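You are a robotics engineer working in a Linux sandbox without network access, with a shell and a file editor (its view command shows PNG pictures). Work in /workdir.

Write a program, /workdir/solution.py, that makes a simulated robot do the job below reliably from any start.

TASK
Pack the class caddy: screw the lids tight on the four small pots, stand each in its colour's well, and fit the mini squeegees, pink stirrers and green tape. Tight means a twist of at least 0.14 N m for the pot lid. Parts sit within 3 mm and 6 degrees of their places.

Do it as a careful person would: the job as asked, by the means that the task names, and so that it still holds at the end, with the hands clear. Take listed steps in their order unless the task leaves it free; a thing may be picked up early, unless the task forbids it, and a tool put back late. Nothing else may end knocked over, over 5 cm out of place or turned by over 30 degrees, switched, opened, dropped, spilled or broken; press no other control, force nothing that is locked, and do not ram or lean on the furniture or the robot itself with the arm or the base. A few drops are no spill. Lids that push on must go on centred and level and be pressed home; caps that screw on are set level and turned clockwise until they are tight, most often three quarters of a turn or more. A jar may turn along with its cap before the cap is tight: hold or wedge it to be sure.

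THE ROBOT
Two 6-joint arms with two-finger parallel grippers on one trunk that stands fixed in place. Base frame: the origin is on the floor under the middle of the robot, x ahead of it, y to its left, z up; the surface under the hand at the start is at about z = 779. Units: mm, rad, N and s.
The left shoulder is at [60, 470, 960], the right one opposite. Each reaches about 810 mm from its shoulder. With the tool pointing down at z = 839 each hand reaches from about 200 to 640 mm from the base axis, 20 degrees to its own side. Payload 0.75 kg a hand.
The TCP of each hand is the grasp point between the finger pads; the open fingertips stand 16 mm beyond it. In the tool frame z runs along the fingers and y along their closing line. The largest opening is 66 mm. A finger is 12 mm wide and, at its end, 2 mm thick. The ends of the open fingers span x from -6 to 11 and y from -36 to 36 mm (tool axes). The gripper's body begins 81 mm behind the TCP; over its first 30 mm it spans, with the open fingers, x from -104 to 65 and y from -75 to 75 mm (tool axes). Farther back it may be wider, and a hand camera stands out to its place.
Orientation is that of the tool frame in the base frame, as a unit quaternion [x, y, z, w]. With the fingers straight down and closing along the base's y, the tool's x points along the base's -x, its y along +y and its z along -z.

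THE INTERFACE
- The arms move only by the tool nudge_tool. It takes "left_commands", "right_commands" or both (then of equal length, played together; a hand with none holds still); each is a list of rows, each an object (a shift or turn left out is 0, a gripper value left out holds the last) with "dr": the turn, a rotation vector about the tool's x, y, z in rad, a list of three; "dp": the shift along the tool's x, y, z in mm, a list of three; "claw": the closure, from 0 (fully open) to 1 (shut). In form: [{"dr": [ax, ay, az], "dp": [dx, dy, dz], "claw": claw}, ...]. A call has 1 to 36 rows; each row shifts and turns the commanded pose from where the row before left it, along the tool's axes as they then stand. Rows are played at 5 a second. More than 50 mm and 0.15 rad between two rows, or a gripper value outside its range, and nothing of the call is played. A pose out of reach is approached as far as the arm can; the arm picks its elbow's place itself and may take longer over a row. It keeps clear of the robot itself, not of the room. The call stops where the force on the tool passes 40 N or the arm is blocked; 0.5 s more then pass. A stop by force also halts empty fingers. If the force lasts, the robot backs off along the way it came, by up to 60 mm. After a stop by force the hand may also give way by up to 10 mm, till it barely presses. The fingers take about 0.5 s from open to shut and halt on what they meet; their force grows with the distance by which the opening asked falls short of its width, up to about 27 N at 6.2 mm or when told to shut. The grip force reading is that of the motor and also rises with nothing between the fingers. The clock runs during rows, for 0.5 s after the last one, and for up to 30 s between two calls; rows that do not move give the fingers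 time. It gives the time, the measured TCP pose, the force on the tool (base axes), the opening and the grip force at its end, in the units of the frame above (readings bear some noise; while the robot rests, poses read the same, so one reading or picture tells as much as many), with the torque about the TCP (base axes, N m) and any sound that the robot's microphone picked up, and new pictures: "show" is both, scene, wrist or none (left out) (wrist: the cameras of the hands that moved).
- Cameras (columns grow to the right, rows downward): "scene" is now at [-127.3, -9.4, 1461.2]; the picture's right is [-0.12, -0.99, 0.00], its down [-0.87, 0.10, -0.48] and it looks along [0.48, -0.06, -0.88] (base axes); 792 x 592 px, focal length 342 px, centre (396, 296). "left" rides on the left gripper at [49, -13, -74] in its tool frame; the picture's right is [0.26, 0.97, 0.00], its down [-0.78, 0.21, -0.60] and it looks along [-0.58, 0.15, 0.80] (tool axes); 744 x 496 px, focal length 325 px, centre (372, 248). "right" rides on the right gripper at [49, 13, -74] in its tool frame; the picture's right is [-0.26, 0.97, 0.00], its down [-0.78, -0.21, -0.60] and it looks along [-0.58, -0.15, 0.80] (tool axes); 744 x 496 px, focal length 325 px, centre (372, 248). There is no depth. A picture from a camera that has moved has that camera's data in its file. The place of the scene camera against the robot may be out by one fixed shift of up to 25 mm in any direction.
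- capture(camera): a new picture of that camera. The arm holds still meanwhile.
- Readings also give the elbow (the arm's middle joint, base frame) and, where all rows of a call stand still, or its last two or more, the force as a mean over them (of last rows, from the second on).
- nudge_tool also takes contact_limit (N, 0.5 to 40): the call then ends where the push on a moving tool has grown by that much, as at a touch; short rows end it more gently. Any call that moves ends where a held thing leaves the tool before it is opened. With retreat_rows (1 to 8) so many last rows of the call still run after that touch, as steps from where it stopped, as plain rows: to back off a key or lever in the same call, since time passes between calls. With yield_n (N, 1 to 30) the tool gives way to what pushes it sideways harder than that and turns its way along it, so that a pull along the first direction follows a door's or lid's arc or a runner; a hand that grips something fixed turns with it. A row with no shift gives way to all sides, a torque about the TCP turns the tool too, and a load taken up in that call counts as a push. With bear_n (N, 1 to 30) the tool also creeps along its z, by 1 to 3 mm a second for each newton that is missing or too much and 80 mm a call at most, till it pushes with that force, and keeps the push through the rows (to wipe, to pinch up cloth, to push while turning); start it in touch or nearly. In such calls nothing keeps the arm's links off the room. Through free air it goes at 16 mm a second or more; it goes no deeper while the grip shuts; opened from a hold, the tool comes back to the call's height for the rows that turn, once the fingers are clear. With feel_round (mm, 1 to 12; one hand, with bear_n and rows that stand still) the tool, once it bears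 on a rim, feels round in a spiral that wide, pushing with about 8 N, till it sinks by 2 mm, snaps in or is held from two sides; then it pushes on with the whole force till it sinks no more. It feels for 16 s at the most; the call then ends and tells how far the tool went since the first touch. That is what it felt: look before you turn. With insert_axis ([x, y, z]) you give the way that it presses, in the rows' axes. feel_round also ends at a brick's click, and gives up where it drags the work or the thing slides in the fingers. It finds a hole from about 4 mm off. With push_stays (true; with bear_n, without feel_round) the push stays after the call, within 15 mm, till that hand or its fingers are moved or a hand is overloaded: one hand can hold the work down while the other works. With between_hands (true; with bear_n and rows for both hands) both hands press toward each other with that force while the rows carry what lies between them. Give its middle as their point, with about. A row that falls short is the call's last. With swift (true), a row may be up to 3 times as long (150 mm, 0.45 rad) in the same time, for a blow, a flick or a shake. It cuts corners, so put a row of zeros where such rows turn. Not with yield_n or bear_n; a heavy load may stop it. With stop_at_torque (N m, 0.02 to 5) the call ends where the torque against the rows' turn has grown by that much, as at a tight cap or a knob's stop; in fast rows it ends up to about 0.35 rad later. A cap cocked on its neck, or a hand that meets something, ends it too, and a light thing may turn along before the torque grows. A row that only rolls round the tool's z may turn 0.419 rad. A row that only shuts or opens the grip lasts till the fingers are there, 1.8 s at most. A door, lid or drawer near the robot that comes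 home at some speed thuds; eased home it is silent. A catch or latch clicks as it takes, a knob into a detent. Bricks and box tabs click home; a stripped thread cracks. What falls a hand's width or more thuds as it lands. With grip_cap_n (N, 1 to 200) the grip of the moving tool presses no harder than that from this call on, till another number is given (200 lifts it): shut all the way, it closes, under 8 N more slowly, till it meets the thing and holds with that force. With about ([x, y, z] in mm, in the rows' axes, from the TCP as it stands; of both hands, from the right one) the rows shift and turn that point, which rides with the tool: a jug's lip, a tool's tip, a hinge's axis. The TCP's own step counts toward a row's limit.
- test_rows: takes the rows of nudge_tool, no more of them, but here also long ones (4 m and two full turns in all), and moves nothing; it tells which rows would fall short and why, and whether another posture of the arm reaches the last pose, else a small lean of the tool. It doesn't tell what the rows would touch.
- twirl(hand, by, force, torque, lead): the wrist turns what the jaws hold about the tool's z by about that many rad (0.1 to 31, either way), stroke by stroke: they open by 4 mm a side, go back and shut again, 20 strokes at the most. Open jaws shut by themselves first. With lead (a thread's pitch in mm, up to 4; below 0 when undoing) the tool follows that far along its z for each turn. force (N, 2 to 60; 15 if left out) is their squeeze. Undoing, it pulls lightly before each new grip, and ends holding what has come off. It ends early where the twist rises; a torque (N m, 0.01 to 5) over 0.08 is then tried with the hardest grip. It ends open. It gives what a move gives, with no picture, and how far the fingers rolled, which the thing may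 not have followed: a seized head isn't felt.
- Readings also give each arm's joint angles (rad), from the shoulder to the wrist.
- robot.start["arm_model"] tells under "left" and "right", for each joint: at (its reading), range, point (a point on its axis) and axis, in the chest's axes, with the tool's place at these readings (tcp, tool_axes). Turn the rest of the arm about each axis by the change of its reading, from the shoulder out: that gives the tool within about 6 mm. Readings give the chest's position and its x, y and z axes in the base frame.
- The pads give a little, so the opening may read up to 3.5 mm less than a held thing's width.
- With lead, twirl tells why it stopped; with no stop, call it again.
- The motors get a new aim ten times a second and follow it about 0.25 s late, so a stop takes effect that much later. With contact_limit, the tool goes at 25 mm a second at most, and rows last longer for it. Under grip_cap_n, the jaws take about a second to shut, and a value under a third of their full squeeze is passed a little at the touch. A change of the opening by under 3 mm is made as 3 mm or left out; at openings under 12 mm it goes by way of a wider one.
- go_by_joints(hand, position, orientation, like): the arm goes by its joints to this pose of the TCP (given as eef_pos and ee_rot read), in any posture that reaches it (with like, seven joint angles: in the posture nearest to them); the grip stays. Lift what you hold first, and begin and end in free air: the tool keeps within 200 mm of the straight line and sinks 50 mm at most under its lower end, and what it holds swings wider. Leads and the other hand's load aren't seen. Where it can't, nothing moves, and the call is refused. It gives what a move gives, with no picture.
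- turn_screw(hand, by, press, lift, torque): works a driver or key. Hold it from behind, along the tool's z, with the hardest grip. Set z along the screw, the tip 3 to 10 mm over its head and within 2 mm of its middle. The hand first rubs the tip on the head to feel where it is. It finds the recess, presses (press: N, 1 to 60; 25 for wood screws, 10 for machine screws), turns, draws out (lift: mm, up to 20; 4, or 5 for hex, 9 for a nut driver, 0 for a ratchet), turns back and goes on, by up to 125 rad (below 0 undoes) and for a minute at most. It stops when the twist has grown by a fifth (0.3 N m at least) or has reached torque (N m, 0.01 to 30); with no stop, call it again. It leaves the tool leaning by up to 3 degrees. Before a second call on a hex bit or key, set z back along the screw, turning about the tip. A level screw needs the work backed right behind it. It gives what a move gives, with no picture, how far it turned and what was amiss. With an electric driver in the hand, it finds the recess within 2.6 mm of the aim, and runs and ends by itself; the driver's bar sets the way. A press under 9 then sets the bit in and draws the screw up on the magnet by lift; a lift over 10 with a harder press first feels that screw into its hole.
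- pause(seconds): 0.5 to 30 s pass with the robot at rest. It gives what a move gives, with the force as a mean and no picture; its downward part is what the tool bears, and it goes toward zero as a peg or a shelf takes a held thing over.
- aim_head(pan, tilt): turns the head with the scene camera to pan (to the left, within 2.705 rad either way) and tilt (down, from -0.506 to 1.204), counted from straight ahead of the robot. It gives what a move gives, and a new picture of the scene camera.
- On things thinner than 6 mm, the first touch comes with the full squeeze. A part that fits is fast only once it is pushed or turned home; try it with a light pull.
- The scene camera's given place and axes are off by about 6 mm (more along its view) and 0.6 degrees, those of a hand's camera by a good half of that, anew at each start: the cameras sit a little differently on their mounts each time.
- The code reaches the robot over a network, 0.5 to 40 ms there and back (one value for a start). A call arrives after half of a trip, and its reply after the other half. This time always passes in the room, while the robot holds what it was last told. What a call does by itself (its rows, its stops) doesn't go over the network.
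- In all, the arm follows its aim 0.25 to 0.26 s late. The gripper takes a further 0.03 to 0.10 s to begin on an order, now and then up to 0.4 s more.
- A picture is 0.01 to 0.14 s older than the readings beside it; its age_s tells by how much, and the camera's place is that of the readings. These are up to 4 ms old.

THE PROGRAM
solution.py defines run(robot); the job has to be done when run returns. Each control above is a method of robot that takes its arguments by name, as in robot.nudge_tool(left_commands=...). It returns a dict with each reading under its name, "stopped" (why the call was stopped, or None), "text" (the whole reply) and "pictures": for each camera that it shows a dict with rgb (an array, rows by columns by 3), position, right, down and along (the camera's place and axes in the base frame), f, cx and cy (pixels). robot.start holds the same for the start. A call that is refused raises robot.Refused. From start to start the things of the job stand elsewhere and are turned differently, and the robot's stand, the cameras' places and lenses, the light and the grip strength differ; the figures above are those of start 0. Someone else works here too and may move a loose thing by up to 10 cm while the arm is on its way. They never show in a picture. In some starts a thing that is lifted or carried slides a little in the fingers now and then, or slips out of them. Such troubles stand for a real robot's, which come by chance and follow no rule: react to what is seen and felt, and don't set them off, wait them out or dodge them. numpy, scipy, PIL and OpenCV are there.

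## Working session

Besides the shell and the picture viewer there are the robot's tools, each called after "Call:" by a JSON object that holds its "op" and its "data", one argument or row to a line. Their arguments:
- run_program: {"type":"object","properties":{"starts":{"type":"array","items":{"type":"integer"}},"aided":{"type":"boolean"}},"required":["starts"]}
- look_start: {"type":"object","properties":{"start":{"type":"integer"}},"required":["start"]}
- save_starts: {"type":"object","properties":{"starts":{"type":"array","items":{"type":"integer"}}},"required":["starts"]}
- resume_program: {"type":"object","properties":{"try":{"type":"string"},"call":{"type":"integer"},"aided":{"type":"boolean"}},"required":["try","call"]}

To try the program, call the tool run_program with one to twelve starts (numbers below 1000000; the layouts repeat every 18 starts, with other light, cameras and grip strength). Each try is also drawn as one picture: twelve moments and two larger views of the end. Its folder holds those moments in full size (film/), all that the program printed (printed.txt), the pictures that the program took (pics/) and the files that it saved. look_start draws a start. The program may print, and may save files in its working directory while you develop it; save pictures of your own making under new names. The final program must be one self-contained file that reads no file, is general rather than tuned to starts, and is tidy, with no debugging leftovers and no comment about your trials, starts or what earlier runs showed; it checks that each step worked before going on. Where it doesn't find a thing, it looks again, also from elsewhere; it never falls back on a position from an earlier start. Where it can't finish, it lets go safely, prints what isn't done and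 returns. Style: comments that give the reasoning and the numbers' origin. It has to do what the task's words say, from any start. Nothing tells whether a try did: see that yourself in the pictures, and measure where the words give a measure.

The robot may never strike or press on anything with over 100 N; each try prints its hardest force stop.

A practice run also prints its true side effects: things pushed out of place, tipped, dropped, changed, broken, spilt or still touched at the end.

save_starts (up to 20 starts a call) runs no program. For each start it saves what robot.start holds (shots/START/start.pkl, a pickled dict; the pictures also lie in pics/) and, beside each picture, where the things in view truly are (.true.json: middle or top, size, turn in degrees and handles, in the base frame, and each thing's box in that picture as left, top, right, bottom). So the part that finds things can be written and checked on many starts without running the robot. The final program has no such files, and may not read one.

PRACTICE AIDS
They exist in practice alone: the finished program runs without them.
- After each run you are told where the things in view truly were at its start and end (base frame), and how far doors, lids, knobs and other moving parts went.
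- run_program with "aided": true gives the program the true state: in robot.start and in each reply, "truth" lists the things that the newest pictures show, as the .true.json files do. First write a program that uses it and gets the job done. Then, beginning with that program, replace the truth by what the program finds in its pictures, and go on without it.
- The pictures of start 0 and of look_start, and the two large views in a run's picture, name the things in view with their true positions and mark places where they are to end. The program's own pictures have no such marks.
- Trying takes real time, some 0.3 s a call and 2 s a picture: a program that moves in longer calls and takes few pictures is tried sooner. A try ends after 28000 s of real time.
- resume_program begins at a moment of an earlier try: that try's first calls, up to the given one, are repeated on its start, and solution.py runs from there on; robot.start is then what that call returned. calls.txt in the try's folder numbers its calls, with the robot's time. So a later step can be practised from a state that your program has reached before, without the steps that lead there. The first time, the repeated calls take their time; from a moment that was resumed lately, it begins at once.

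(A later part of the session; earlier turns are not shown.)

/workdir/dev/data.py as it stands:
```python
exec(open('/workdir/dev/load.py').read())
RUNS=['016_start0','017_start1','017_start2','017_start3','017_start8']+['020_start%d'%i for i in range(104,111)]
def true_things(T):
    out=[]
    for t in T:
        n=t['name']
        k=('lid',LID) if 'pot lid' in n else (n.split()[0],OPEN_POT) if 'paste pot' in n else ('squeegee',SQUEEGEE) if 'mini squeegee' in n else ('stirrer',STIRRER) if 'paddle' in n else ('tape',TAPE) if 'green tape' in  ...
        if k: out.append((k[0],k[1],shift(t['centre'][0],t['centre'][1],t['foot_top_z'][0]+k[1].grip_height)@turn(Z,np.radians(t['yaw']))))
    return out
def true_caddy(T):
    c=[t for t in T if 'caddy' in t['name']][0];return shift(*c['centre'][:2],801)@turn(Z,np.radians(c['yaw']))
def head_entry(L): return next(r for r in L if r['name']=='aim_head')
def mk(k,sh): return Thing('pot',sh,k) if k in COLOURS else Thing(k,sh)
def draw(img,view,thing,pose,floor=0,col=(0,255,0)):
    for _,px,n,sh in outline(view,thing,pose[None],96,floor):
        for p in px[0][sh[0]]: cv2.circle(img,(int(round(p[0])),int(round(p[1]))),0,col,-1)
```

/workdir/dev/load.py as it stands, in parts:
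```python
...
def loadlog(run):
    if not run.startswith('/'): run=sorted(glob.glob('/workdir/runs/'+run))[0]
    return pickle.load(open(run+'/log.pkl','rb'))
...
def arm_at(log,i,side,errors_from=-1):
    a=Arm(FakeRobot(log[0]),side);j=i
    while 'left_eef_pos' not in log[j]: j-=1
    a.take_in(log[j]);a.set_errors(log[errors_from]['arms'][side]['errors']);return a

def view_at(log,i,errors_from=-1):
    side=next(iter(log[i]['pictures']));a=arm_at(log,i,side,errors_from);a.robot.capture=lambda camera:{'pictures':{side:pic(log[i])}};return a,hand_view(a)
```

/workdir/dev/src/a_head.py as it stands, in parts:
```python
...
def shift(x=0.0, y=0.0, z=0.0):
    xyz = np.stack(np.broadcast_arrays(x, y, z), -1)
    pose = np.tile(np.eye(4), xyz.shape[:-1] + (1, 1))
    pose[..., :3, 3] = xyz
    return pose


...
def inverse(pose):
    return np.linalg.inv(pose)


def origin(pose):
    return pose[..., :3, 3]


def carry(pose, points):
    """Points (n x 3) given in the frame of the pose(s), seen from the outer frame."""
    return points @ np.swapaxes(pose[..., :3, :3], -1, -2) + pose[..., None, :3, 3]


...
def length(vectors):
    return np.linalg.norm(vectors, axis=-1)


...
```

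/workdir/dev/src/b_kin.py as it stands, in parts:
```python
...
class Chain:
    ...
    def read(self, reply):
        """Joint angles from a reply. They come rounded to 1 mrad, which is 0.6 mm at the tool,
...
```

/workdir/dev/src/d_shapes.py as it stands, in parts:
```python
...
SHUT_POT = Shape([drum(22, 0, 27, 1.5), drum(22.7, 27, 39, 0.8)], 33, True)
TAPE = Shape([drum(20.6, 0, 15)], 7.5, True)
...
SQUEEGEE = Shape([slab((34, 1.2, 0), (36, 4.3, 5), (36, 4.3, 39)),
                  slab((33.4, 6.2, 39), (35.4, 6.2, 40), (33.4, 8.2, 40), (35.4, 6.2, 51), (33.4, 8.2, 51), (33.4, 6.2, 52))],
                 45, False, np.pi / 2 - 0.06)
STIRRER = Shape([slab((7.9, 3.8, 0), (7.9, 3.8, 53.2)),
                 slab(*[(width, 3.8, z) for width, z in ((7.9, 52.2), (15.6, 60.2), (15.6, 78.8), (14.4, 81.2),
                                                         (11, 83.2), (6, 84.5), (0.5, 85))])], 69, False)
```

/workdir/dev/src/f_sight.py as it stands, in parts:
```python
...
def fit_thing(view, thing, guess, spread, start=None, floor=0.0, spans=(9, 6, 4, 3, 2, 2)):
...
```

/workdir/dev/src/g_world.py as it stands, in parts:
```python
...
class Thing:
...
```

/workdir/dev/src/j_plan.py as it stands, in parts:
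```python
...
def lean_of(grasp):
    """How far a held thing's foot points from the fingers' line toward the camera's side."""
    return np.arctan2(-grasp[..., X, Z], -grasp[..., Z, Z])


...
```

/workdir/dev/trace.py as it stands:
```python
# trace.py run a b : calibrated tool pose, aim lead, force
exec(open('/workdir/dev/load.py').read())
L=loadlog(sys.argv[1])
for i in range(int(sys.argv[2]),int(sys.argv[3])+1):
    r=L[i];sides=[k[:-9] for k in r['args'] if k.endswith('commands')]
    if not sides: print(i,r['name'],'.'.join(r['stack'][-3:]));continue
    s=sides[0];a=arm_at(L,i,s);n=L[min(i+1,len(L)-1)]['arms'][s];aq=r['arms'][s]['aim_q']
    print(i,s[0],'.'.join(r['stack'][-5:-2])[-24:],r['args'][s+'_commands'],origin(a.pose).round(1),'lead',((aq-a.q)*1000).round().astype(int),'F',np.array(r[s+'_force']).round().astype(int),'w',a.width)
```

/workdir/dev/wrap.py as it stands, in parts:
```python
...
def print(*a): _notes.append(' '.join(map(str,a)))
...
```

```bash
cd /workdir; cat > dev/parts.py <<'E'
# parts.py run a b : true place of thin parts in the caddy frame, call by call
exec(open('/workdir/dev/data.py').read())
L=loadlog(sys.argv[1]);last=None;C=None
for i in range(int(sys.argv[2]),min(int(sys.argv[3])+1,len(L))):
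    r=L[i];T=r.get('truth',[])
    for j in range(i,-1,-1):
        if any('caddy' in t['name'] for t in L[j].get('truth',[])): C=true_caddy(L[j]['truth']);break
    s=''
    for t in sorted([t for t in T if 'mini sq' in t['name'] or 'paddle' in t['name']],key=lambda t:t['name']):
        c=carry(inverse(C),np.array([t['centre']]))[0]
        if abs(c[0])<135 and abs(c[1]-38)<40: s+=' | %s %.1f %.1f %.1f t%s'%(t['name'][:4],c[0],c[1]-38,c[2],t['tilt'])
    if s!=last or len(sys.argv)>4: print(i,'.'.join(r['stack'][-5:-2])[-28:],r['name'][:7],'C',origin(C)[:2],s)
    last=s
E
python3 dev/parts.py 031_start22 95 260; python3 - <<'E'
import pickle
L=pickle.load(open('/workdir/runs/031_start22/log.pkl','rb'));print([t for t in L[107]['truth'] if 'mini' in t['name']])
E
```

```text
95 settle.slide.follow nudge_t C [533. -71.] 
101 aim.travel.follow nudge_t C [533. -71.]  | mini -95.9 -1.1 53.0 t1
102 aim.travel.follow nudge_t C [533. -71.]  | mini -95.9 -1.1 38.0 t1
103 attempt.pack.run capture C [533. -71.]  | mini -95.7 -2.1 37.0 t1
104 goes_in.slide.follow nudge_t C [533. -71.]  | mini -95.9 -1.1 30.0 t1
105 goes_in.slide.follow nudge_t C [533. -71.]  | mini -95.9 -1.1 20.0 t0
106 goes_home.slide.follow nudge_t C [532. -71.]  | mini -95.1 0.1 11.0 t0
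108 settle.slide.follow nudge_t C [532. -71.]  | mini -94.9 -0.9 11.0 t0
109 pack.run.let_go nudge_t C [532. -71.]  | mini -95.4 2.0 11.0 t8
126 pick.slide.follow nudge_t C [531. -69.]  | mini -93.7 3.9 49.0 t8
127 aim.travel.follow nudge_t C [531. -69.]  | mini -90.3 1.4 40.0 t3
128 attempt.pack.run capture C [531. -69.]  | mini -90.3 1.4 39.0 t3
129 goes_in.slide.follow nudge_t C [531. -69.]  | mini -94.1 -0.3 29.0 t2
130 goes_in.slide.follow nudge_t C [530. -69.]  | mini -94.4 1.7 19.0 t1
131 goes_home.slide.follow nudge_t C [531. -69.]  | mini -94.2 0.7 11.0 t1
133 settle.slide.follow nudge_t C [531. -69.]  | mini -95.2 0.6 11.0 t1
134 pack.run.let_go nudge_t C [531. -69.]  | mini -95.2 0.6 11.0 t0
135 let_go.slide.follow nudge_t C [531. -69.]  | mini -94.5 2.7 11.0 t6
152 pick.slide.follow nudge_t C [530. -69.]  | mini -94.4 1.7 50.0 t7
153 aim.travel.follow nudge_t C [530. -69.]  | mini -93.1 -0.1 39.0 t2
155 goes_in.slide.follow nudge_t C [530. -69.]  | mini -96.0 -0.6 29.0 t1
156 goes_in.slide.follow nudge_t C [530. -69.]  | mini -95.1 -0.4 18.0 t1
157 goes_home.slide.follow nudge_t C [530. -69.]  | mini -94.1 -0.3 11.0 t0
159 settle.slide.follow nudge_t C [530. -69.]  | mini -94.2 0.7 11.0 t0
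160 settle.slide.follow nudge_t C [530. -69.]  | mini -94.1 -0.3 11.0 t0
164 let_go.slide.follow nudge_t C [530. -69.]  | mini -95.4 1.6 11.0 t5
196 aim.travel.follow nudge_t C [530. -69.]  | mini -95.4 1.6 11.0 t5 | mini -30.5 -11.4 219.0 t1
197 aim.travel.follow nudge_t C [530. -69.]  | mini -95.4 1.6 11.0 t5 | mini -44.3 -1.5 36.0 t1
199 goes_in.slide.follow nudge_t C [530. -69.]  | mini -95.4 1.6 11.0 t5 | mini -46.2 -1.8 31.0 t1
200 goes_in.slide.follow nudge_t C [530. -69.]  | mini -95.4 1.6 11.0 t5 | mini -46.5 0.2 26.0 t1
201 goes_in.slide.follow nudge_t C [530. -69.]  | mini -95.4 1.6 11.0 t5 | mini -47.5 0.0 36.0 t2
202 goes_in.slide.follow nudge_t C [530. -69.]  | mini -95.4 1.6 11.0 t6 | mini -44.4 -0.5 20.0 t1
203 goes_home.slide.follow nudge_t C [530. -70.]  | mini -96.4 1.4 11.0 t8 | mini -44.4 -0.5 11.0 t1
205 settle.slide.follow nudge_t C [530. -70.]  | mini -96.4 1.4 11.0 t8 | mini -45.6 0.3 11.0 t0
206 pack.run.let_go nudge_t C [530. -70.]  | mini -96.4 1.4 11.0 t8 | mini -45.6 0.3 11.0 t1
219 aim.travel.follow nudge_t C [530. -70.]  | mini -96.4 1.4 11.0 t8 | mini -45.6 0.3 11.0 t1 | padd 66.4 -3.2 81.0 t1
220 aim.travel.follow nudge_t C [530. -70.]  | mini -96.4 1.4 11.0 t8 | mini -45.6 0.3 11.0 t1 | padd 69.2 -1.7 61.0 t1
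222 goes_in.slide.follow nudge_t C [530. -70.]  | mini -96.4 1.4 11.0 t8 | mini -45.6 0.3 11.0 t1 | padd 67.4 -3.0 47.0 t0
223 goes_in.slide.follow nudge_t C [530. -70.]  | mini -96.4 1.4 11.0 t8 | mini -45.4 -0.6 11.0 t1 | padd 66.9 -0.1 42.0 t3
224 goes_in.slide.follow nudge_t C [530. -70.]  | mini -96.4 1.4 11.0 t8 | mini -45.4 -0.6 11.0 t1 | padd 66.5 -4.2 48.0 t4
225 goes_in.slide.follow nudge_t C [530. -70.]  | mini -96.4 1.4 11.0 t8 | mini -45.6 0.3 11.0 t1 | padd 66.2 -2.2 42.0 t5
226 goes_in.slide.follow nudge_t C [530. -70.]  | mini -96.4 1.4 11.0 t8 | mini -45.6 0.3 11.0 t1 | padd 66.5 -4.2 46.0 t6
227 goes_in.slide.follow nudge_t C [530. -70.]  | mini -96.4 1.4 11.0 t8 | mini -45.4 -0.6 11.0 t1 | padd 67.0 -1.1 42.0 t8
228 goes_in.slide.follow nudge_t C [530. -70.]  | mini -96.4 1.4 11.0 t8 | mini -45.6 0.3 11.0 t1 | padd 66.8 -6.2 50.0 t9
229 goes_in.slide.follow nudge_t C [530. -70.]  | mini -96.4 1.4 11.0 t8 | mini -45.4 -0.6 11.0 t0 | padd 66.8 -6.2 42.0 t9
230 goes_in.slide.follow nudge_t C [530. -70.]  | mini -96.4 1.4 11.0 t8 | mini -45.4 -0.6 11.0 t0 | padd 67.0 -7.1 46.0 t11
231 goes_in.slide.follow nudge_t C [530. -70.]  | mini -96.4 1.4 11.0 t8 | mini -45.6 0.3 11.0 t1 | padd 66.5 -4.2 42.0 t14
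232 goes_home.slide.follow nudge_t C [530. -70.]  | mini -96.4 1.4 11.0 t8 | mini -45.4 -0.6 11.0 t0 | padd 67.0 -1.1 41.0 t17
233 attempt.pack.run capture C [530. -70.]  | mini -96.4 1.4 11.0 t8 | mini -45.4 -0.6 11.0 t1 | padd 67.0 -1.1 41.0 t17
234 run.slide.follow nudge_t C [530. -70.]  | mini -96.4 1.4 11.0 t8 | mini -45.6 0.3 11.0 t1 | padd 62.7 -5.8 52.0 t18
235 aim.travel.follow nudge_t C [530. -70.]  | mini -96.4 1.4 11.0 t8 | mini -45.6 0.3 11.0 t0 | padd 67.4 -3.0 55.0 t6
237 goes_in.slide.follow nudge_t C [530. -70.]  | mini -96.4 1.4 11.0 t8 | mini -45.6 0.3 11.0 t0 | padd 67.4 -3.0 45.0 t4
238 goes_in.slide.follow nudge_t C [530. -70.]  | mini -96.4 1.4 11.0 t8 | mini -45.4 -0.6 11.0 t0 | padd 66.1 -1.2 42.0 t5
239 goes_in.slide.follow nudge_t C [530. -70.]  | mini -96.4 1.4 11.0 t8 | mini -45.6 0.3 11.0 t0 | padd 67.4 -3.0 46.0 t6
240 goes_in.slide.follow nudge_t C [530. -70.]  | mini -96.4 1.4 11.0 t8 | mini -45.4 -0.6 11.0 t0 | padd 67.0 -1.1 42.0 t7
241 goes_in.slide.follow nudge_t C [530. -70.]  | mini -96.4 1.4 11.0 t8 | mini -45.4 -0.6 11.0 t0 | padd 66.4 -3.2 48.0 t8
242 goes_in.slide.follow nudge_t C [530. -70.]  | mini -96.4 1.4 11.0 t8 | mini -45.4 -0.6 11.0 t0 | padd 66.2 -2.2 42.0 t9
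243 goes_in.slide.follow nudge_t C [530. -70.]  | mini -96.4 1.4 11.0 t8 | mini -45.4 -0.6 11.0 t0 | padd 66.7 -5.2 47.0 t10
244 goes_in.slide.follow nudge_t C [530. -70.]  | mini -96.4 1.4 11.0 t8 | mini -45.4 -0.6 11.0 t0 | padd 66.7 -5.2 42.0 t10
245 goes_in.slide.follow nudge_t C [530. -70.]  | mini -96.4 1.4 11.0 t8 | mini -45.4 -0.6 11.0 t0 | padd 66.8 -6.2 47.0 t11
246 goes_in.slide.follow nudge_t C [530. -70.]  | mini -96.4 1.4 11.0 t8 | mini -45.4 -0.6 11.0 t0 | padd 66.5 -4.2 42.0 t12
247 goes_in.slide.follow nudge_t C [530. -70.]  | mini -96.4 1.4 11.0 t8 | mini -45.4 -0.6 11.0 t0 | padd 67.5 -4.0 48.0 t13
248 goes_in.slide.follow nudge_t C [530. -70.]  | mini -96.4 1.4 11.0 t8 | mini -45.4 -0.6 11.0 t0 | padd 66.5 -4.2 42.0 t14
249 goes_in.slide.follow nudge_t C [530. -70.]  | mini -96.4 1.4 11.0 t8 | mini -45.4 -0.6 11.0 t0 | padd 67.5 -10.1 49.0 t14
250 goes_in.slide.follow nudge_t C [530. -70.]  | mini -96.4 1.4 11.0 t8 | mini -45.4 -0.6 11.0 t0 | padd 66.2 -8.3 41.0 t15
251 goes_in.slide.follow nudge_t C [530. -70.]  | mini -96.4 1.4 11.0 t8 | mini -45.4 -0.6 11.0 t0 | padd 67.2 -8.1 46.0 t16
252 goes_in.slide.follow nudge_t C [530. -70.]  | mini -96.4 1.4 11.0 t8 | mini -45.4 -0.6 11.0 t0 | padd 66.8 -6.2 41.0 t17
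253 goes_in.slide.follow nudge_t C [530. -70.]  | mini -96.4 1.4 11.0 t8 | mini -45.4 -0.6 11.0 t0 | padd 67.3 -9.1 51.0 t18
254 goes_in.slide.follow nudge_t C [530. -70.]  | mini -96.4 1.4 11.0 t8 | mini -45.4 -0.6 11.0 t0 | padd 66.3 -9.3 41.0 t19
255 goes_home.slide.follow nudge_t C [530. -70.]  | mini -96.4 1.4 11.0 t8 | mini -45.4 -0.6 11.0 t0 | padd 67.7 -5.0 39.0 t25
257 run.slide.follow nudge_t C [530. -70.]  | mini -96.4 1.4 11.0 t8 | mini -45.4 -0.6 11.0 t0 | padd 66.0 -7.3 53.0 t25
258 aim.travel.follow nudge_t C [530. -70.]  | mini -96.4 1.4 11.0 t8 | mini -45.4 -0.6 11.0 t0 | padd 66.7 -5.2 56.0 t14
260 goes_in.slide.follow nudge_t C [530. -70.]  | mini -96.4 1.4 11.0 t8 | mini -45.4 -0.6 11.0 t0 | padd 69.2 -1.7 45.0 t10
[{'name': 'mini squeegee', 'centre': [586.0, 16.0, 812.0], 'size': [36.0, 9.0, 52.0], 'yaw': -100.0, 'tilt': 0, 'foot_top_z': [786.0, 838.0]}, {'name': 'mini squeegee', 'centre': [540.0, -266.0, 810.0], 'size': [36.0, 9.0, 52.0], 'yaw': -93.0, 'tilt': 0, 'foot_top_z': [784.0, 836.0]}]
```

```bash
cd /workdir; python3 dev/see.py 031_start22 221,236,259,335 2 '(250,0,650,260)'; python3 - <<'E'
import cv2;print(cv2.imread('/tmp/ov.png').shape)
E
```

```text
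(1040, 1600, 3)
```

View /tmp/ov.png

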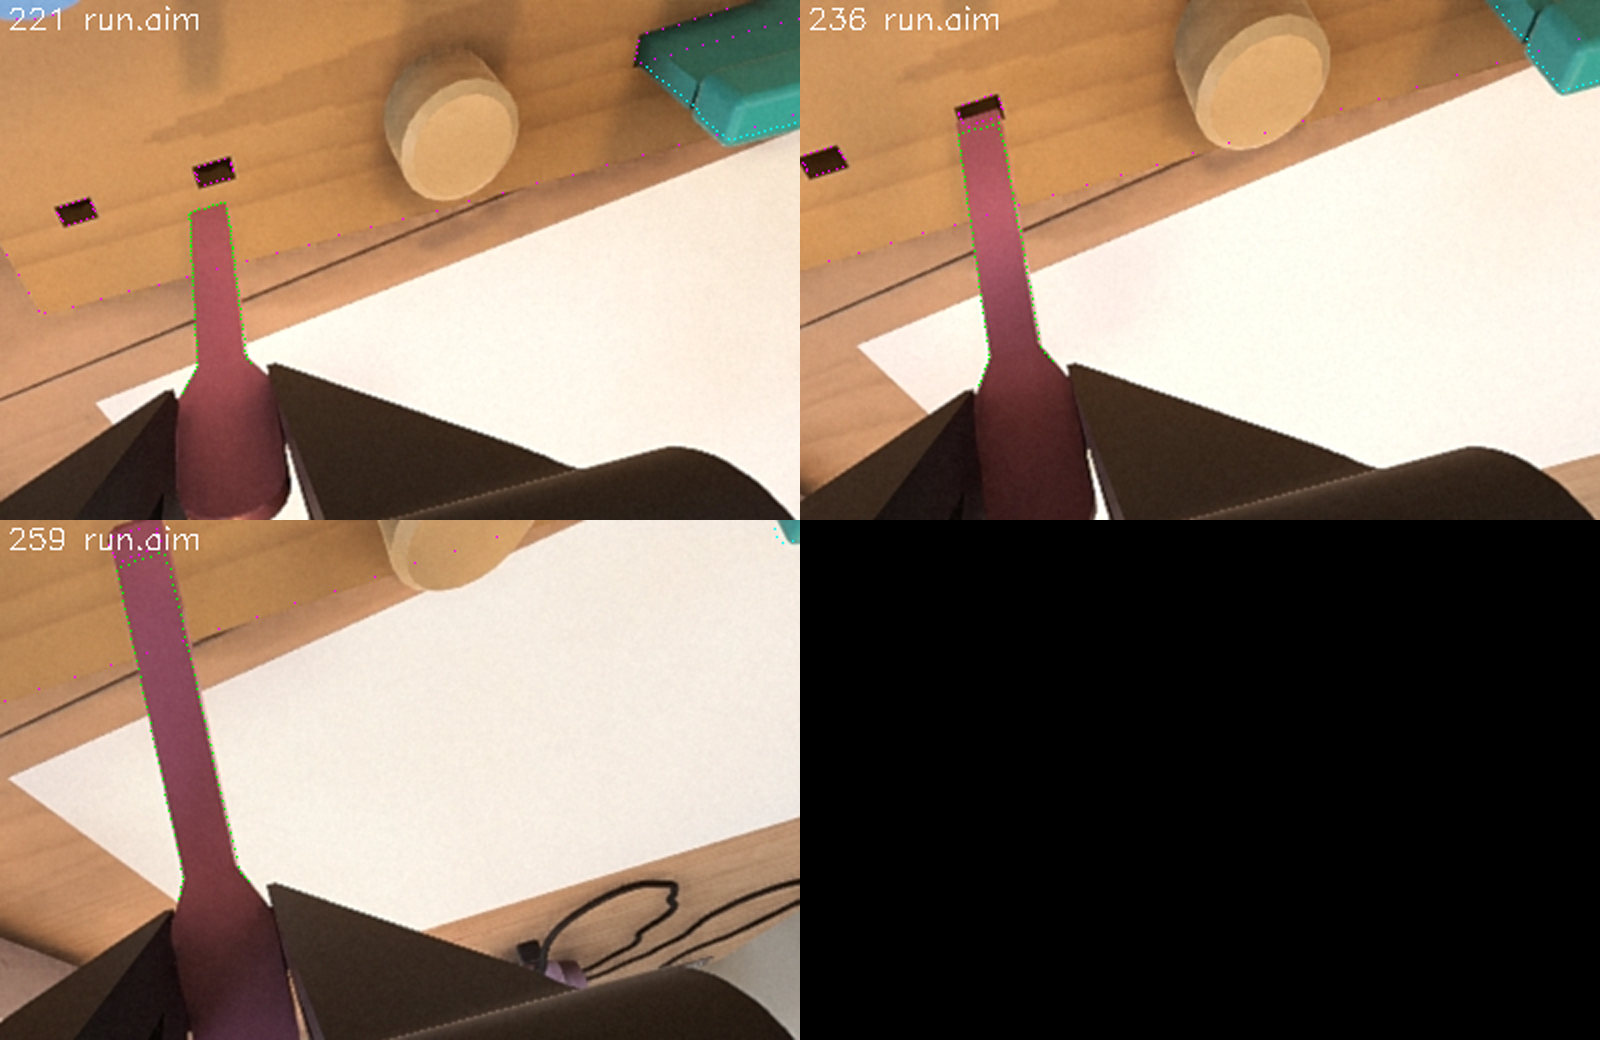

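```bash
cd /workdir; cat > dev/aims.py <<'E'
# aims.py runs : estimate of the held thing in the caddy frame at each aiming look, less the truth
exec(open('/workdir/dev/data.py').read())
NM={'squeegee':('mini sq',SQUEEGEE,-19),'stirrer':('paddle',STIRRER,-26.5),'tape':('green tape',TAPE,0),'pot':('paste pot',SHUT_POT,-15)}
for run in sys.argv[1:]:
  L=loadlog(run)
  for i,r in enumerate(L[:-1]):
    if r['name']!='capture' or 'aim' not in r['stack']: continue
    n=L[i+1]['world'];held=[t for t in n['things'] if t[4] is not None]
    C=[t for t in r['truth'] if 'caddy' in t['name']]
    if not held or not C: continue
    k,c,_,pose,grasp,seat=held[0];a=arm_at(L,i,next(iter(r['pictures'])));P=inverse(n['caddy'])@a.pose@grasp
    est=origin(P@shift(z=NM[k][2]));TC=true_caddy(r['truth'])
    T=[(carry(inverse(TC),np.array([t['centre']]))[0],t['tilt']) for t in r['truth'] if NM[k][0] in t['name']]
    if not T: continue
    t=min(T,key=lambda t:length(t[0]-est))
    print(run[-3:],i,k[:4],a.side[0],'lean %.2f'%lean_of(grasp),'grasp',origin(grasp).round(1),'est-true',(est-t[0]).round(1),'tilt est %.1f true %d'%(np.degrees(np.arcsin(P[Y,Z])),t[1]),'caddy err',(origin(n['caddy'])-origin(TC)).round(1))
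E
python3 dev/aims.py 031_start18 031_start19 031_start22
```

```text
t18 97 sque l lean 0.79 grasp [-3.8  0.1 13.9] est-true [-0.2  0.   0.7] tilt est 0.6 true 1 caddy err [ 1.7 -1.3  0. ]
t18 158 sque l lean 0.56 grasp [-4.2  0.1 14.3] est-true [0.1 0.3 0.2] tilt est -13.0 true 13 caddy err [ 1.2 -0.6  0. ]
t18 181 stir r lean 0.25 grasp [-0.  -0.4  9.1] est-true [ 0.7  0.6 -0.7] tilt est -0.0 true 1 caddy err [ 2.  -0.9  0. ]
t18 209 stir r lean 0.38 grasp [ 0.8 -0.2  9.1] est-true [ 0.4  1.1 -1. ] tilt est -0.4 true 1 caddy err [ 1.7 -0.7  0. ]
t18 232 stir r lean 0.76 grasp [-0.3 -0.4  8.8] est-true [ 0.7  1.1 -1.3] tilt est 4.6 true 5 caddy err [ 2.8 -0.5  0. ]
t18 260 stir r lean -0.11 grasp [ 0.1  0.  10. ] est-true [-0.4  0.5  0.7] tilt est -0.9 true 1 caddy err [ 1.1 -0.8  0. ]
t18 281 tape r lean -0.39 grasp [-1.3 -0.1 12.4] est-true [0.1 0.4 0.9] tilt est -0.0 true 1 caddy err [ 1.3 -0.5  0. ]
t19 75 sque r lean 0.78 grasp [-2.9 -0.4  9.3] est-true [-0.4 -0.7  0.8] tilt est -0.2 true 1 caddy err [ 3.4 -1.2  0. ]
t19 99 sque r lean 0.52 grasp [ 0.6 -0.   9.4] est-true [ 0.2 -1.   0.7] tilt est 0.3 true 1 caddy err [ 4.3 -1.5  0. ]
t19 148 stir r lean 0.02 grasp [-0.7 -0.1 11.3] est-true [ 0.4  0.4 -1.3] tilt est 1.2 true 1 caddy err [ 4.5 -1.9  0. ]
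t19 171 stir r lean 0.00 grasp [-0.6 -0.1 10.4] est-true [-0.4  0.5 -1.5] tilt est 0.3 true 1 caddy err [ 4.  -1.7  0. ]
t19 196 tape r lean -0.29 grasp [-2.   0.1 10.3] est-true [-0.2  0.5 -0.2] tilt est 0.3 true 2 caddy err [ 3.9 -1.8  0. ]
t22 103 sque l lean 0.91 grasp [-2.   0.1 14.7] est-true [-0.3  2.5  1.3] tilt est -0.3 true 1 caddy err [-0.8  3.1  0. ]
t22 128 sque l lean 0.90 grasp [1.2 0.1 7.9] est-true [-0.1 -0.4  1.3] tilt est -0.2 true 3 caddy err [0.3 3.1 0. ]
t22 154 sque l lean 0.93 grasp [0.3 0.1 9.2] est-true [0.7 0.  0.2] tilt est 1.3 true 2 caddy err [0.4 3.6 0. ]
t22 198 sque r lean 0.90 grasp [-1.5  0.  14.3] est-true [0.  1.  0.2] tilt est -0.5 true 1 caddy err [0.6 3.2 0. ]
t22 221 stir r lean 0.26 grasp [ 0.6 -0.3 10.3] est-true [ 0.4  2.  -0.4] tilt est -0.4 true 1 caddy err [0.7 3.7 0. ]
t22 236 stir r lean 0.52 grasp [0.6 0.1 7.4] est-true [1.  2.1 0.2] tilt est 2.7 true 6 caddy err [0.3 4.1 0. ]
t22 259 stir r lean 0.82 grasp [-0.1  0.6  4.6] est-true [-0.   0.9  0.9] tilt est 4.6 true 14 caddy err [1.  3.2 0. ]
t22 282 stir r lean 1.46 grasp [-3.1  0.5  5.9] est-true [ 0.2  0.3 -0.1] tilt est 1.2 true 9 caddy err [1.  3.2 0. ]
t22 307 stir r lean 0.92 grasp [-5.1 -0.2 17. ] est-true [1.2 2.1 0.5] tilt est 0.6 true 2 caddy err [0.6 4.3 0. ]
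t22 334 stir r lean 1.00 grasp [-7.9 -0.5 16.4] est-true [-0.1  2.  -0.3] tilt est 4.0 true 4 caddy err [0.8 3.5 0. ]
t22 359 stir r lean 1.20 grasp [-10.7  -0.3  15.2] est-true [-0.2  1.4 -0.1] tilt est 2.4 true 3 caddy err [0.8 3.5 0. ]
t22 368 stir r lean 1.20 grasp [-10.7  -0.3  15.2] est-true [ -0.3   1.1 -14.5] tilt est 0.2 true 4 caddy err [0.8 3.5 0. ]
t22 388 stir r lean 0.26 grasp [-0.4  0.   9. ] est-true [1.  0.7 0.7] tilt est 0.1 true 1 caddy err [0.5 3.6 0. ]
t22 416 stir r lean 0.36 grasp [-0.3  0.1  7.8] est-true [-0.7  0.7  0.8] tilt est -1.1 true 1 caddy err [0.4 3.1 0. ]
t22 465 tape r lean -0.39 grasp [-0.5  0.2 10.7] est-true [-0.3  0.3  0.9] tilt est 0.1 true 0 caddy err [0.5 3.3 0. ]
```

```bash
cd /workdir; cat > /tmp/a2.py <<'E'
exec(open('/workdir/dev/data.py').read())
NM={'squeegee':('mini sq',SQUEEGEE,-19),'stirrer':('paddle',STIRRER,-26.5)}
for run in ['031_start18','031_start19','031_start22']:
  L=loadlog(run);fresh=False
  for i,r in enumerate(L[:-1]):
    if 'pick' in r['stack']: fresh=True
    if 'goes_in' in r['stack'] : fresh=False
    if r['name']!='capture' or 'aim' not in r['stack'] or not fresh: continue
    n=L[i+1]['world'];held=[t for t in r['world']['things'] if t[4] is not None]
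    if not held or held[0][0] not in NM: continue
    k,c,_,pose,grasp,seat=held[0];a,v=view_at(L,i);TC=true_caddy(r['truth'])
    th=Thing(k,NM[k][1]);out=[]
    for sp in (None,[0.4,2.5,2.5,0.06,0.012,0.012],[0.4,0.5,2.5,0.06,0.012,0.012],[0.4,0.2,2.5,0.06,0.012,0.012]):
        P=a.pose@grasp
        if sp: P=fit_thing(v,th,P,sp).pose
        P=inverse(n['caddy'])@P;est=origin(P@shift(z=NM[k][2]))
        t=min([(carry(inverse(TC),np.array([t['centre']]))[0],t['tilt']) for t in r['truth'] if NM[k][0] in t['name']],key=lambda t:length(t[0]-est))
        out.append('%s %5.1f'%((est-t[0]).round(1)[1:],np.degrees(np.arcsin(P[Y,Z]))))
    print(run[-3:],i,k[:4],'lean %.2f'%lean_of(grasp),' | '.join(out),'true tilt',t[1])
E
python3 /tmp/a2.py
```

```text
t18 97 sque lean 0.79 [0.7 1.3]   0.1 | [0.  0.7]   0.6 | [0.2 0.7]   0.9 | [0.3 0.7]   1.1 true tilt 1
t18 158 sque lean 0.79 [-5.3  0. ]   0.2 | [0.3 0.2] -13.0 | [-0.1  0.3] -13.5 | [-0.5  0.4] -13.9 true tilt 13
t18 181 stir lean 0.26 [-0.  -0.2]   0.4 | [ 0.6 -0.7]  -0.0 | [ 0.3 -0.3]  -0.2 | [ 0.3 -0.2]  -0.2 true tilt 1
t18 209 stir lean 0.39 [-0.7 -0. ]   0.5 | [ 1.1 -1. ]  -0.4 | [0.1 0.2]  -0.8 | [0.  0.4]  -0.9 true tilt 1
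t18 260 stir lean -0.13 [-0.6  1.7]   0.2 | [0.5 0.7]  -0.9 | [ 0.2 -0.4]  -1.0 | [ 0.  -0.8]  -1.1 true tilt 1
t19 75 sque lean 0.79 [-2.9 -1.2]   0.4 | [-0.7  0.8]  -0.2 | [-1.7  1.1]  -1.8 | [-1.9  1.1]  -2.1 true tilt 1
t19 99 sque lean 0.51 [-1.5 -0.1]   0.1 | [-1.   0.7]   0.3 | [-1.2  0.8]   0.2 | [-1.3  0.9]   0.0 true tilt 1
t19 148 stir lean -0.00 [-0.6 -0.1]   0.1 | [ 0.4 -1.3]   1.2 | [-0.5  1.1]   0.9 | [-0.8  1.9]   0.7 true tilt 1
t19 171 stir lean 0.00 [ 0. -0.]   0.1 | [ 0.5 -1.5]   0.3 | [ 0.2 -0.6]   0.2 | [ 0.1 -0.2]   0.1 true tilt 1
t22 103 sque lean 0.92 [2.6 1.3]   0.3 | [2.5 1.3]  -0.3 | [2.6 1.3]   0.0 | [2.6 1.3]   0.1 true tilt 1
t22 128 sque lean 0.91 [0.4 1.2]   0.3 | [-0.4  1.3]  -0.2 | [-0.1  1.4]   0.9 | [0.  1.4]   1.2 true tilt 3
t22 154 sque lean 0.92 [ 0.7 -0.2]   0.5 | [0.  0.2]   1.3 | [0.2 0.3]   1.8 | [0.2 0.3]   1.9 true tilt 2
t22 198 sque lean 0.92 [0.4 1.3]   0.5 | [1.  0.2]  -0.5 | [0.9 0.2]  -0.8 | [0.8 0.2]  -0.9 true tilt 1
t22 221 stir lean 0.26 [0.8 0.4]   0.1 | [ 2.  -0.4]  -0.4 | [1.4 0.3]  -0.7 | [1.3 0.5]  -0.8 true tilt 1
t22 307 stir lean 0.92 [1.4 1. ]   0.3 | [2.1 0.5]   0.6 | [1.5 0.7]   0.2 | [1.5 0.8]   0.2 true tilt 2
t22 388 stir lean 0.26 [0.4 0.6]   0.2 | [0.7 0.7]   0.1 | [0.5 0.9]   0.1 | [0.5 0.9]   0.0 true tilt 1
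t22 416 stir lean 0.39 [-0.2  0.2]   0.4 | [0.7 0.8]  -1.1 | [0.6 0.9]  -1.1 | [0.5 1. ]  -1.1 true tilt 1
```

```bash
cd /workdir; python3 dev/parts.py 031_start18 100 300 | cut -c1-170 | awk 'NR<14 || /let_go|inspect/' ; python3 dev/parts.py 031_start19 76 300 | cut -c1-170 | head -40
```

```text
100 goes_home.slide.follow nudge_t C [438.  44.]  | mini -93.6 1.4 11.0 t0
103 pack.run.let_go nudge_t C [438.  44.]  | mini -94.3 -0.2 11.0 t0
155 aim.travel.follow nudge_t C [438.  44.]  | mini -94.3 -0.2 11.0 t0 | mini -14.6 -1.5 86.0 t18
156 aim.travel.follow nudge_t C [438.  44.]  | mini -94.3 -0.2 11.0 t0 | mini -46.8 6.6 88.0 t13
157 aim.travel.follow nudge_t C [438.  44.]  | mini -94.3 -0.2 11.0 t0 | mini -44.6 4.9 40.0 t13
159 goes_in.slide.follow nudge_t C [438.  44.]  | mini -94.3 -0.2 11.0 t0 | mini -44.9 -0.2 30.0 t0
160 goes_in.slide.follow nudge_t C [438.  44.]  | mini -94.3 -0.2 11.0 t0 | mini -44.9 -0.2 19.0 t0
161 goes_home.slide.follow nudge_t C [438.  44.]  | mini -94.4 0.8 11.0 t0 | mini -44.1 0.9 11.0 t0
163 settle.slide.follow nudge_t C [438.  44.]  | mini -94.3 -0.2 11.0 t0 | mini -44.1 0.9 11.0 t0
164 settle.slide.follow nudge_t C [438.  44.]  | mini -94.4 0.8 11.0 t0 | mini -44.1 0.9 11.0 t0
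179 aim.travel.follow nudge_t C [438.  44.]  | mini -94.4 0.8 11.0 t0 | mini -44.1 0.9 11.0 t0 | padd 66.3 -3.7 78.0 t1
180 aim.travel.follow nudge_t C [438.  44.]  | mini -94.4 0.8 11.0 t0 | mini -44.1 0.9 11.0 t0 | padd 68.1 -1.4 61.0 t1
182 goes_in.slide.follow nudge_t C [438.  44.]  | mini -94.4 0.8 11.0 t0 | mini -44.1 0.9 11.0 t0 | padd 67.8 0.6 48.0 t0
190 pack.run.let_go nudge_t C [438.  43.]  | mini -95.3 -0.3 11.0 t0 | mini -44.9 -0.2 11.0 t0 | padd 67.4 3.5 27.0 t6
245 pack.run.let_go nudge_t C [437.  43.]  | mini -94.4 0.8 11.0 t0 | mini -45.1 0.8 11.0 t0 | padd 69.0 -1.3 28.0 t1
246 let_go.slide.follow nudge_t C [437.  43.]  | mini -94.4 0.8 11.0 t0 | mini -45.1 0.8 11.0 t0 | padd 67.9 -0.4 28.0 t1
266 pack.run.let_go nudge_t C [437.  43.]  | mini -94.4 0.8 11.0 t0 | mini -45.1 0.8 11.0 t0 | padd 103.3 -1.1 28.0 t1 | padd 68.9 -0.3 28.0 t0
267 let_go.slide.follow nudge_t C [437.  43.]  | mini -94.4 0.8 11.0 t0 | mini -45.1 0.8 11.0 t0 | padd 103.2 -0.1 28.0 t0 | padd 67.9 -0.4 28.0 t0
76 goes_in.slide.follow nudge_t C [465. -65.]  | mini -96.0 1.0 30.0 t1
77 goes_in.slide.follow nudge_t C [465. -65.]  | mini -96.0 0.0 21.0 t1
78 goes_home.slide.follow nudge_t C [465. -65.]  | mini -95.0 0.0 11.0 t1
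81 settle.slide.follow nudge_t C [464. -65.]  | mini -96.0 0.0 12.0 t0
82 settle.slide.follow nudge_t C [464. -65.]  | mini -94.0 1.0 11.0 t0
83 pack.run.let_go nudge_t C [464. -65.]  | mini -94.0 0.0 11.0 t0
84 let_go.slide.follow nudge_t C [464. -65.]  | mini -94.0 1.0 11.0 t1
96 aim.travel.follow nudge_t C [464. -65.]  | mini -94.0 1.0 11.0 t1 | mini -33.0 -11.0 191.0 t1
98 aim.travel.follow nudge_t C [464. -65.]  | mini -94.0 1.0 11.0 t1 | mini -45.0 0.0 36.0 t1
100 goes_in.slide.follow nudge_t C [464. -65.]  | mini -94.0 1.0 11.0 t1 | mini -46.0 -1.0 30.0 t0
101 goes_in.slide.follow nudge_t C [464. -65.]  | mini -94.0 0.0 11.0 t1 | mini -48.0 1.0 26.0 t1
102 goes_in.slide.follow nudge_t C [464. -65.]  | mini -94.0 1.0 11.0 t1 | mini -44.0 -1.0 26.0 t1
103 goes_in.slide.follow nudge_t C [464. -65.]  | mini -94.0 0.0 11.0 t0 | mini -45.0 0.0 18.0 t0
104 goes_home.slide.follow nudge_t C [464. -65.]  | mini -94.0 0.0 11.0 t0 | mini -45.0 1.0 11.0 t0
106 settle.slide.follow nudge_t C [464. -65.]  | mini -94.0 0.0 11.0 t0 | mini -46.0 1.0 11.0 t0
107 pack.run.let_go nudge_t C [464. -65.]  | mini -95.0 2.0 11.0 t3 | mini -45.0 -1.0 11.0 t6
147 aim.travel.follow nudge_t C [464. -65.]  | mini -95.0 2.0 11.0 t3 | mini -45.0 -1.0 11.0 t6 | padd 66.0 -1.0 70.0 t1
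149 goes_in.slide.follow nudge_t C [464. -65.]  | mini -95.0 2.0 11.0 t3 | mini -45.0 -1.0 11.0 t6 | padd 67.0 -1.0 50.0 t1
150 goes_in.slide.follow nudge_t C [464. -65.]  | mini -95.0 2.0 11.0 t3 | mini -45.0 -1.0 11.0 t6 | padd 69.0 -1.0 38.0 t1
151 goes_home.slide.follow nudge_t C [464. -65.]  | mini -95.0 2.0 11.0 t3 | mini -45.0 -1.0 11.0 t6 | padd 69.0 -1.0 28.0 t1
153 settle.slide.follow nudge_t C [464. -65.]  | mini -95.0 2.0 11.0 t3 | mini -45.0 -2.0 11.0 t8 | padd 69.0 0.0 28.0 t1
157 pack.run.let_go nudge_t C [464. -65.]  | mini -95.0 2.0 11.0 t3 | mini -45.0 -2.0 11.0 t8 | padd 69.0 -1.0 28.0 t0
170 aim.travel.follow nudge_t C [464. -65.]  | mini -95.0 2.0 11.0 t3 | mini -45.0 -2.0 11.0 t8 | padd 69.0 -1.0 28.0 t0 | padd 102.0 -2.0 69.0 t1
172 goes_in.slide.follow nudge_t C [464. -65.]  | mini -95.0 2.0 11.0 t3 | mini -45.0 -2.0 11.0 t8 | padd 69.0 -1.0 28.0 t0 | padd 104.0 -1.0 50.0 t1
173 goes_in.slide.follow nudge_t C [464. -65.]  | mini -95.0 2.0 11.0 t3 | mini -45.0 -2.0 11.0 t8 | padd 69.0 -1.0 28.0 t0 | padd 104.0 0.0 37.0 t1
174 goes_home.slide.follow nudge_t C [464. -65.]  | mini -95.0 2.0 11.0 t3 | mini -45.0 -2.0 11.0 t8 | padd 69.0 -1.0 28.0 t0 | padd 103.0 0.0 28.0 t0
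176 settle.slide.follow nudge_t C [464. -65.]  | mini -95.0 2.0 11.0 t3 | mini -45.0 -2.0 11.0 t8 | padd 69.0 -1.0 27.0 t0 | padd 104.0 0.0 28.0 t1
177 settle.slide.follow nudge_t C [464. -65.]  | mini -95.0 2.0 11.0 t3 | mini -45.0 -2.0 11.0 t8 | padd 69.0 -1.0 27.0 t0 | padd 104.0 0.0 28.0 t2
178 settle.slide.follow nudge_t C [464. -65.]  | mini -95.0 2.0 11.0 t3 | mini -45.0 -2.0 11.0 t8 | padd 69.0 -1.0 27.0 t0 | padd 103.0 0.0 28.0 t1
180 pack.run.let_go nudge_t C [464. -65.]  | mini -95.0 2.0 11.0 t3 | mini -45.0 -2.0 11.0 t8 | padd 69.0 -1.0 27.0 t0 | padd 103.0 -1.0 28.0 t0
181 let_go.slide.follow nudge_t C [464. -65.]  | mini -95.0 2.0 11.0 t3 | mini -45.0 -2.0 11.0 t8 | padd 69.0 -1.0 27.0 t0 | padd 103.0 -1.0 28.0 t1
198 goes_in.slide.follow nudge_t C [464. -65.]  | mini -95.0 2.0 11.0 t3 | mini -45.0 -2.0 11.0 t8 | padd 69.0 -1.0 27.0 t0 | padd 103.0 -1.0 28.0 t0
199 goes_home.slide.follow nudge_t C [464. -65.]  | mini -95.0 2.0 11.0 t3 | mini -45.0 -2.0 11.0 t8 | padd 69.0 -1.0 27.0 t0 | padd 103.0 -1.0 28.0 t1
201 pack.run.let_go nudge_t C [464. -65.]  | mini -95.0 2.0 11.0 t3 | mini -45.0 -2.0 11.0 t8 | padd 69.0 -1.0 27.0 t0 | padd 103.0 -1.0 28.0 t0
```

```bash
cd /workdir; python3 dev/trace.py 031_start19 102 109;python3 dev/trace.py 031_start22 105 111; python3 dev/trace.py 031_start22 131 136; python3 dev/trace.py 031_start18 161 168; python3 dev/see.py 031_start19 105,109 1.2 '(0,0,744,400)'
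```

```text
102 r goes_in.slide.follow 1 [501.3 -22.8 854.7] lead [ -2 -52   4   0  -4   2] F [ 9 13 -6] w 35.4
103 r goes_in.slide.follow 1 [502.7 -21.  846.9] lead [ -3 -13   8  -4  -7  -2] F [2 3 4] w 35.4
104 r goes_home.slide.follow 1 [503.1 -21.  839.6] lead [ -3 -10  11  -4 -11   3] F [2 3 7] w 35.4
105 capture run.goes_home.hand_view
106 r settle.slide.follow 1 [503.1 -20.9 839.4] lead [ -3 -11   6   5  -6   0] F [ -7 -10   4] w 35.4
107 r pack.run.let_go 2 [501.2 -22.5 832.8] lead [ -3 -21   9  -2 -15   4] F [-12 -18   1] w 44.2
108 r let_go.slide.follow 5 [478.1 -20.8 873. ] lead [  2 -46   3   5   5   2] F [14 20 -2] w 44.2
109 capture pack.run.hand_view
105 l goes_in.slide.follow 1 [573.2  22.5 847.6] lead [-3 -7  2  2 -9 -2] F [ 3 -3  4] w 34.8
106 l goes_home.slide.follow 1 [573.1  22.1 838.7] lead [-2 -5  0  0 -9 -2] F [-4  6  8] w 34.8
107 capture run.goes_home.hand_view
108 l settle.slide.follow 1 [572.5  22.2 838.9] lead [ -4 -42   3  15  -7 -13] F [ 14 -17  -7] w 34.8
109 l pack.run.let_go 2 [571.5  22.8 837.6] lead [ -3 -38 -11  -3   0   9] F [ 13 -16  -7] w 43.8
110 l let_go.slide.follow 5 [532.4  28.7 865.2] lead [  1 -43   1   5  -1  -3] F [ 10 -14  -6] w 43.8
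111 capture pack.run.hand_view
131 l goes_home.slide.follow 1 [578.6  22.7 837.3] lead [-4 -2 -7 -1  5 -1] F [ 2 -4  5] w 35.4
132 capture run.goes_home.hand_view
133 l settle.slide.follow 1 [578.   23.5 837.1] lead [-4 -5  0  9  3 -9] F [ 3 -1  3] w 35.4
134 l pack.run.let_go 2 [577.4  24.4 835.3] lead [-3 -6 -5  2  2 -1] F [ 1 -2  3] w 44.4
135 l let_go.slide.follow 5 [538.2  29.1 863.8] lead [  1 -43   4  10  -3 -10] F [ 11 -14  -6] w 44.4
136 capture pack.run.hand_view
161 l goes_home.slide.follow 1 [471.7  84.2 841.3] lead [  2  -4   5   9  -7 -11] F [ 1 -2  7] w 34.7
162 capture run.goes_home.hand_view
163 l settle.slide.follow 1 [471.5  83.9 841.1] lead [ 0 -3  5 -1 -8  4] F [ 2 -2  9] w 34.7
164 l settle.slide.follow 1 [471.7  84.  841.2] lead [ 3 -2  4 -3 -5  2] F [ 0 -2  9] w 34.7
165 l settle.slide.follow 1 [471.7  84.1 841.2] lead [ 2 -5  4  0 -5 -8] F [ 3 -5  7] w 34.7
166 l pack.run.let_go 2 [471.7  84.1 841.3] lead [ 2 -5  4  0 -5 -7] F [ 2 -2  0] w 43.7
167 l let_go.slide.follow 5 [445.2  87.2 880.8] lead [ -2 -35   1   0   2   1] F [  9 -12  -4] w 43.7
168 capture pack.run.hand_view
```

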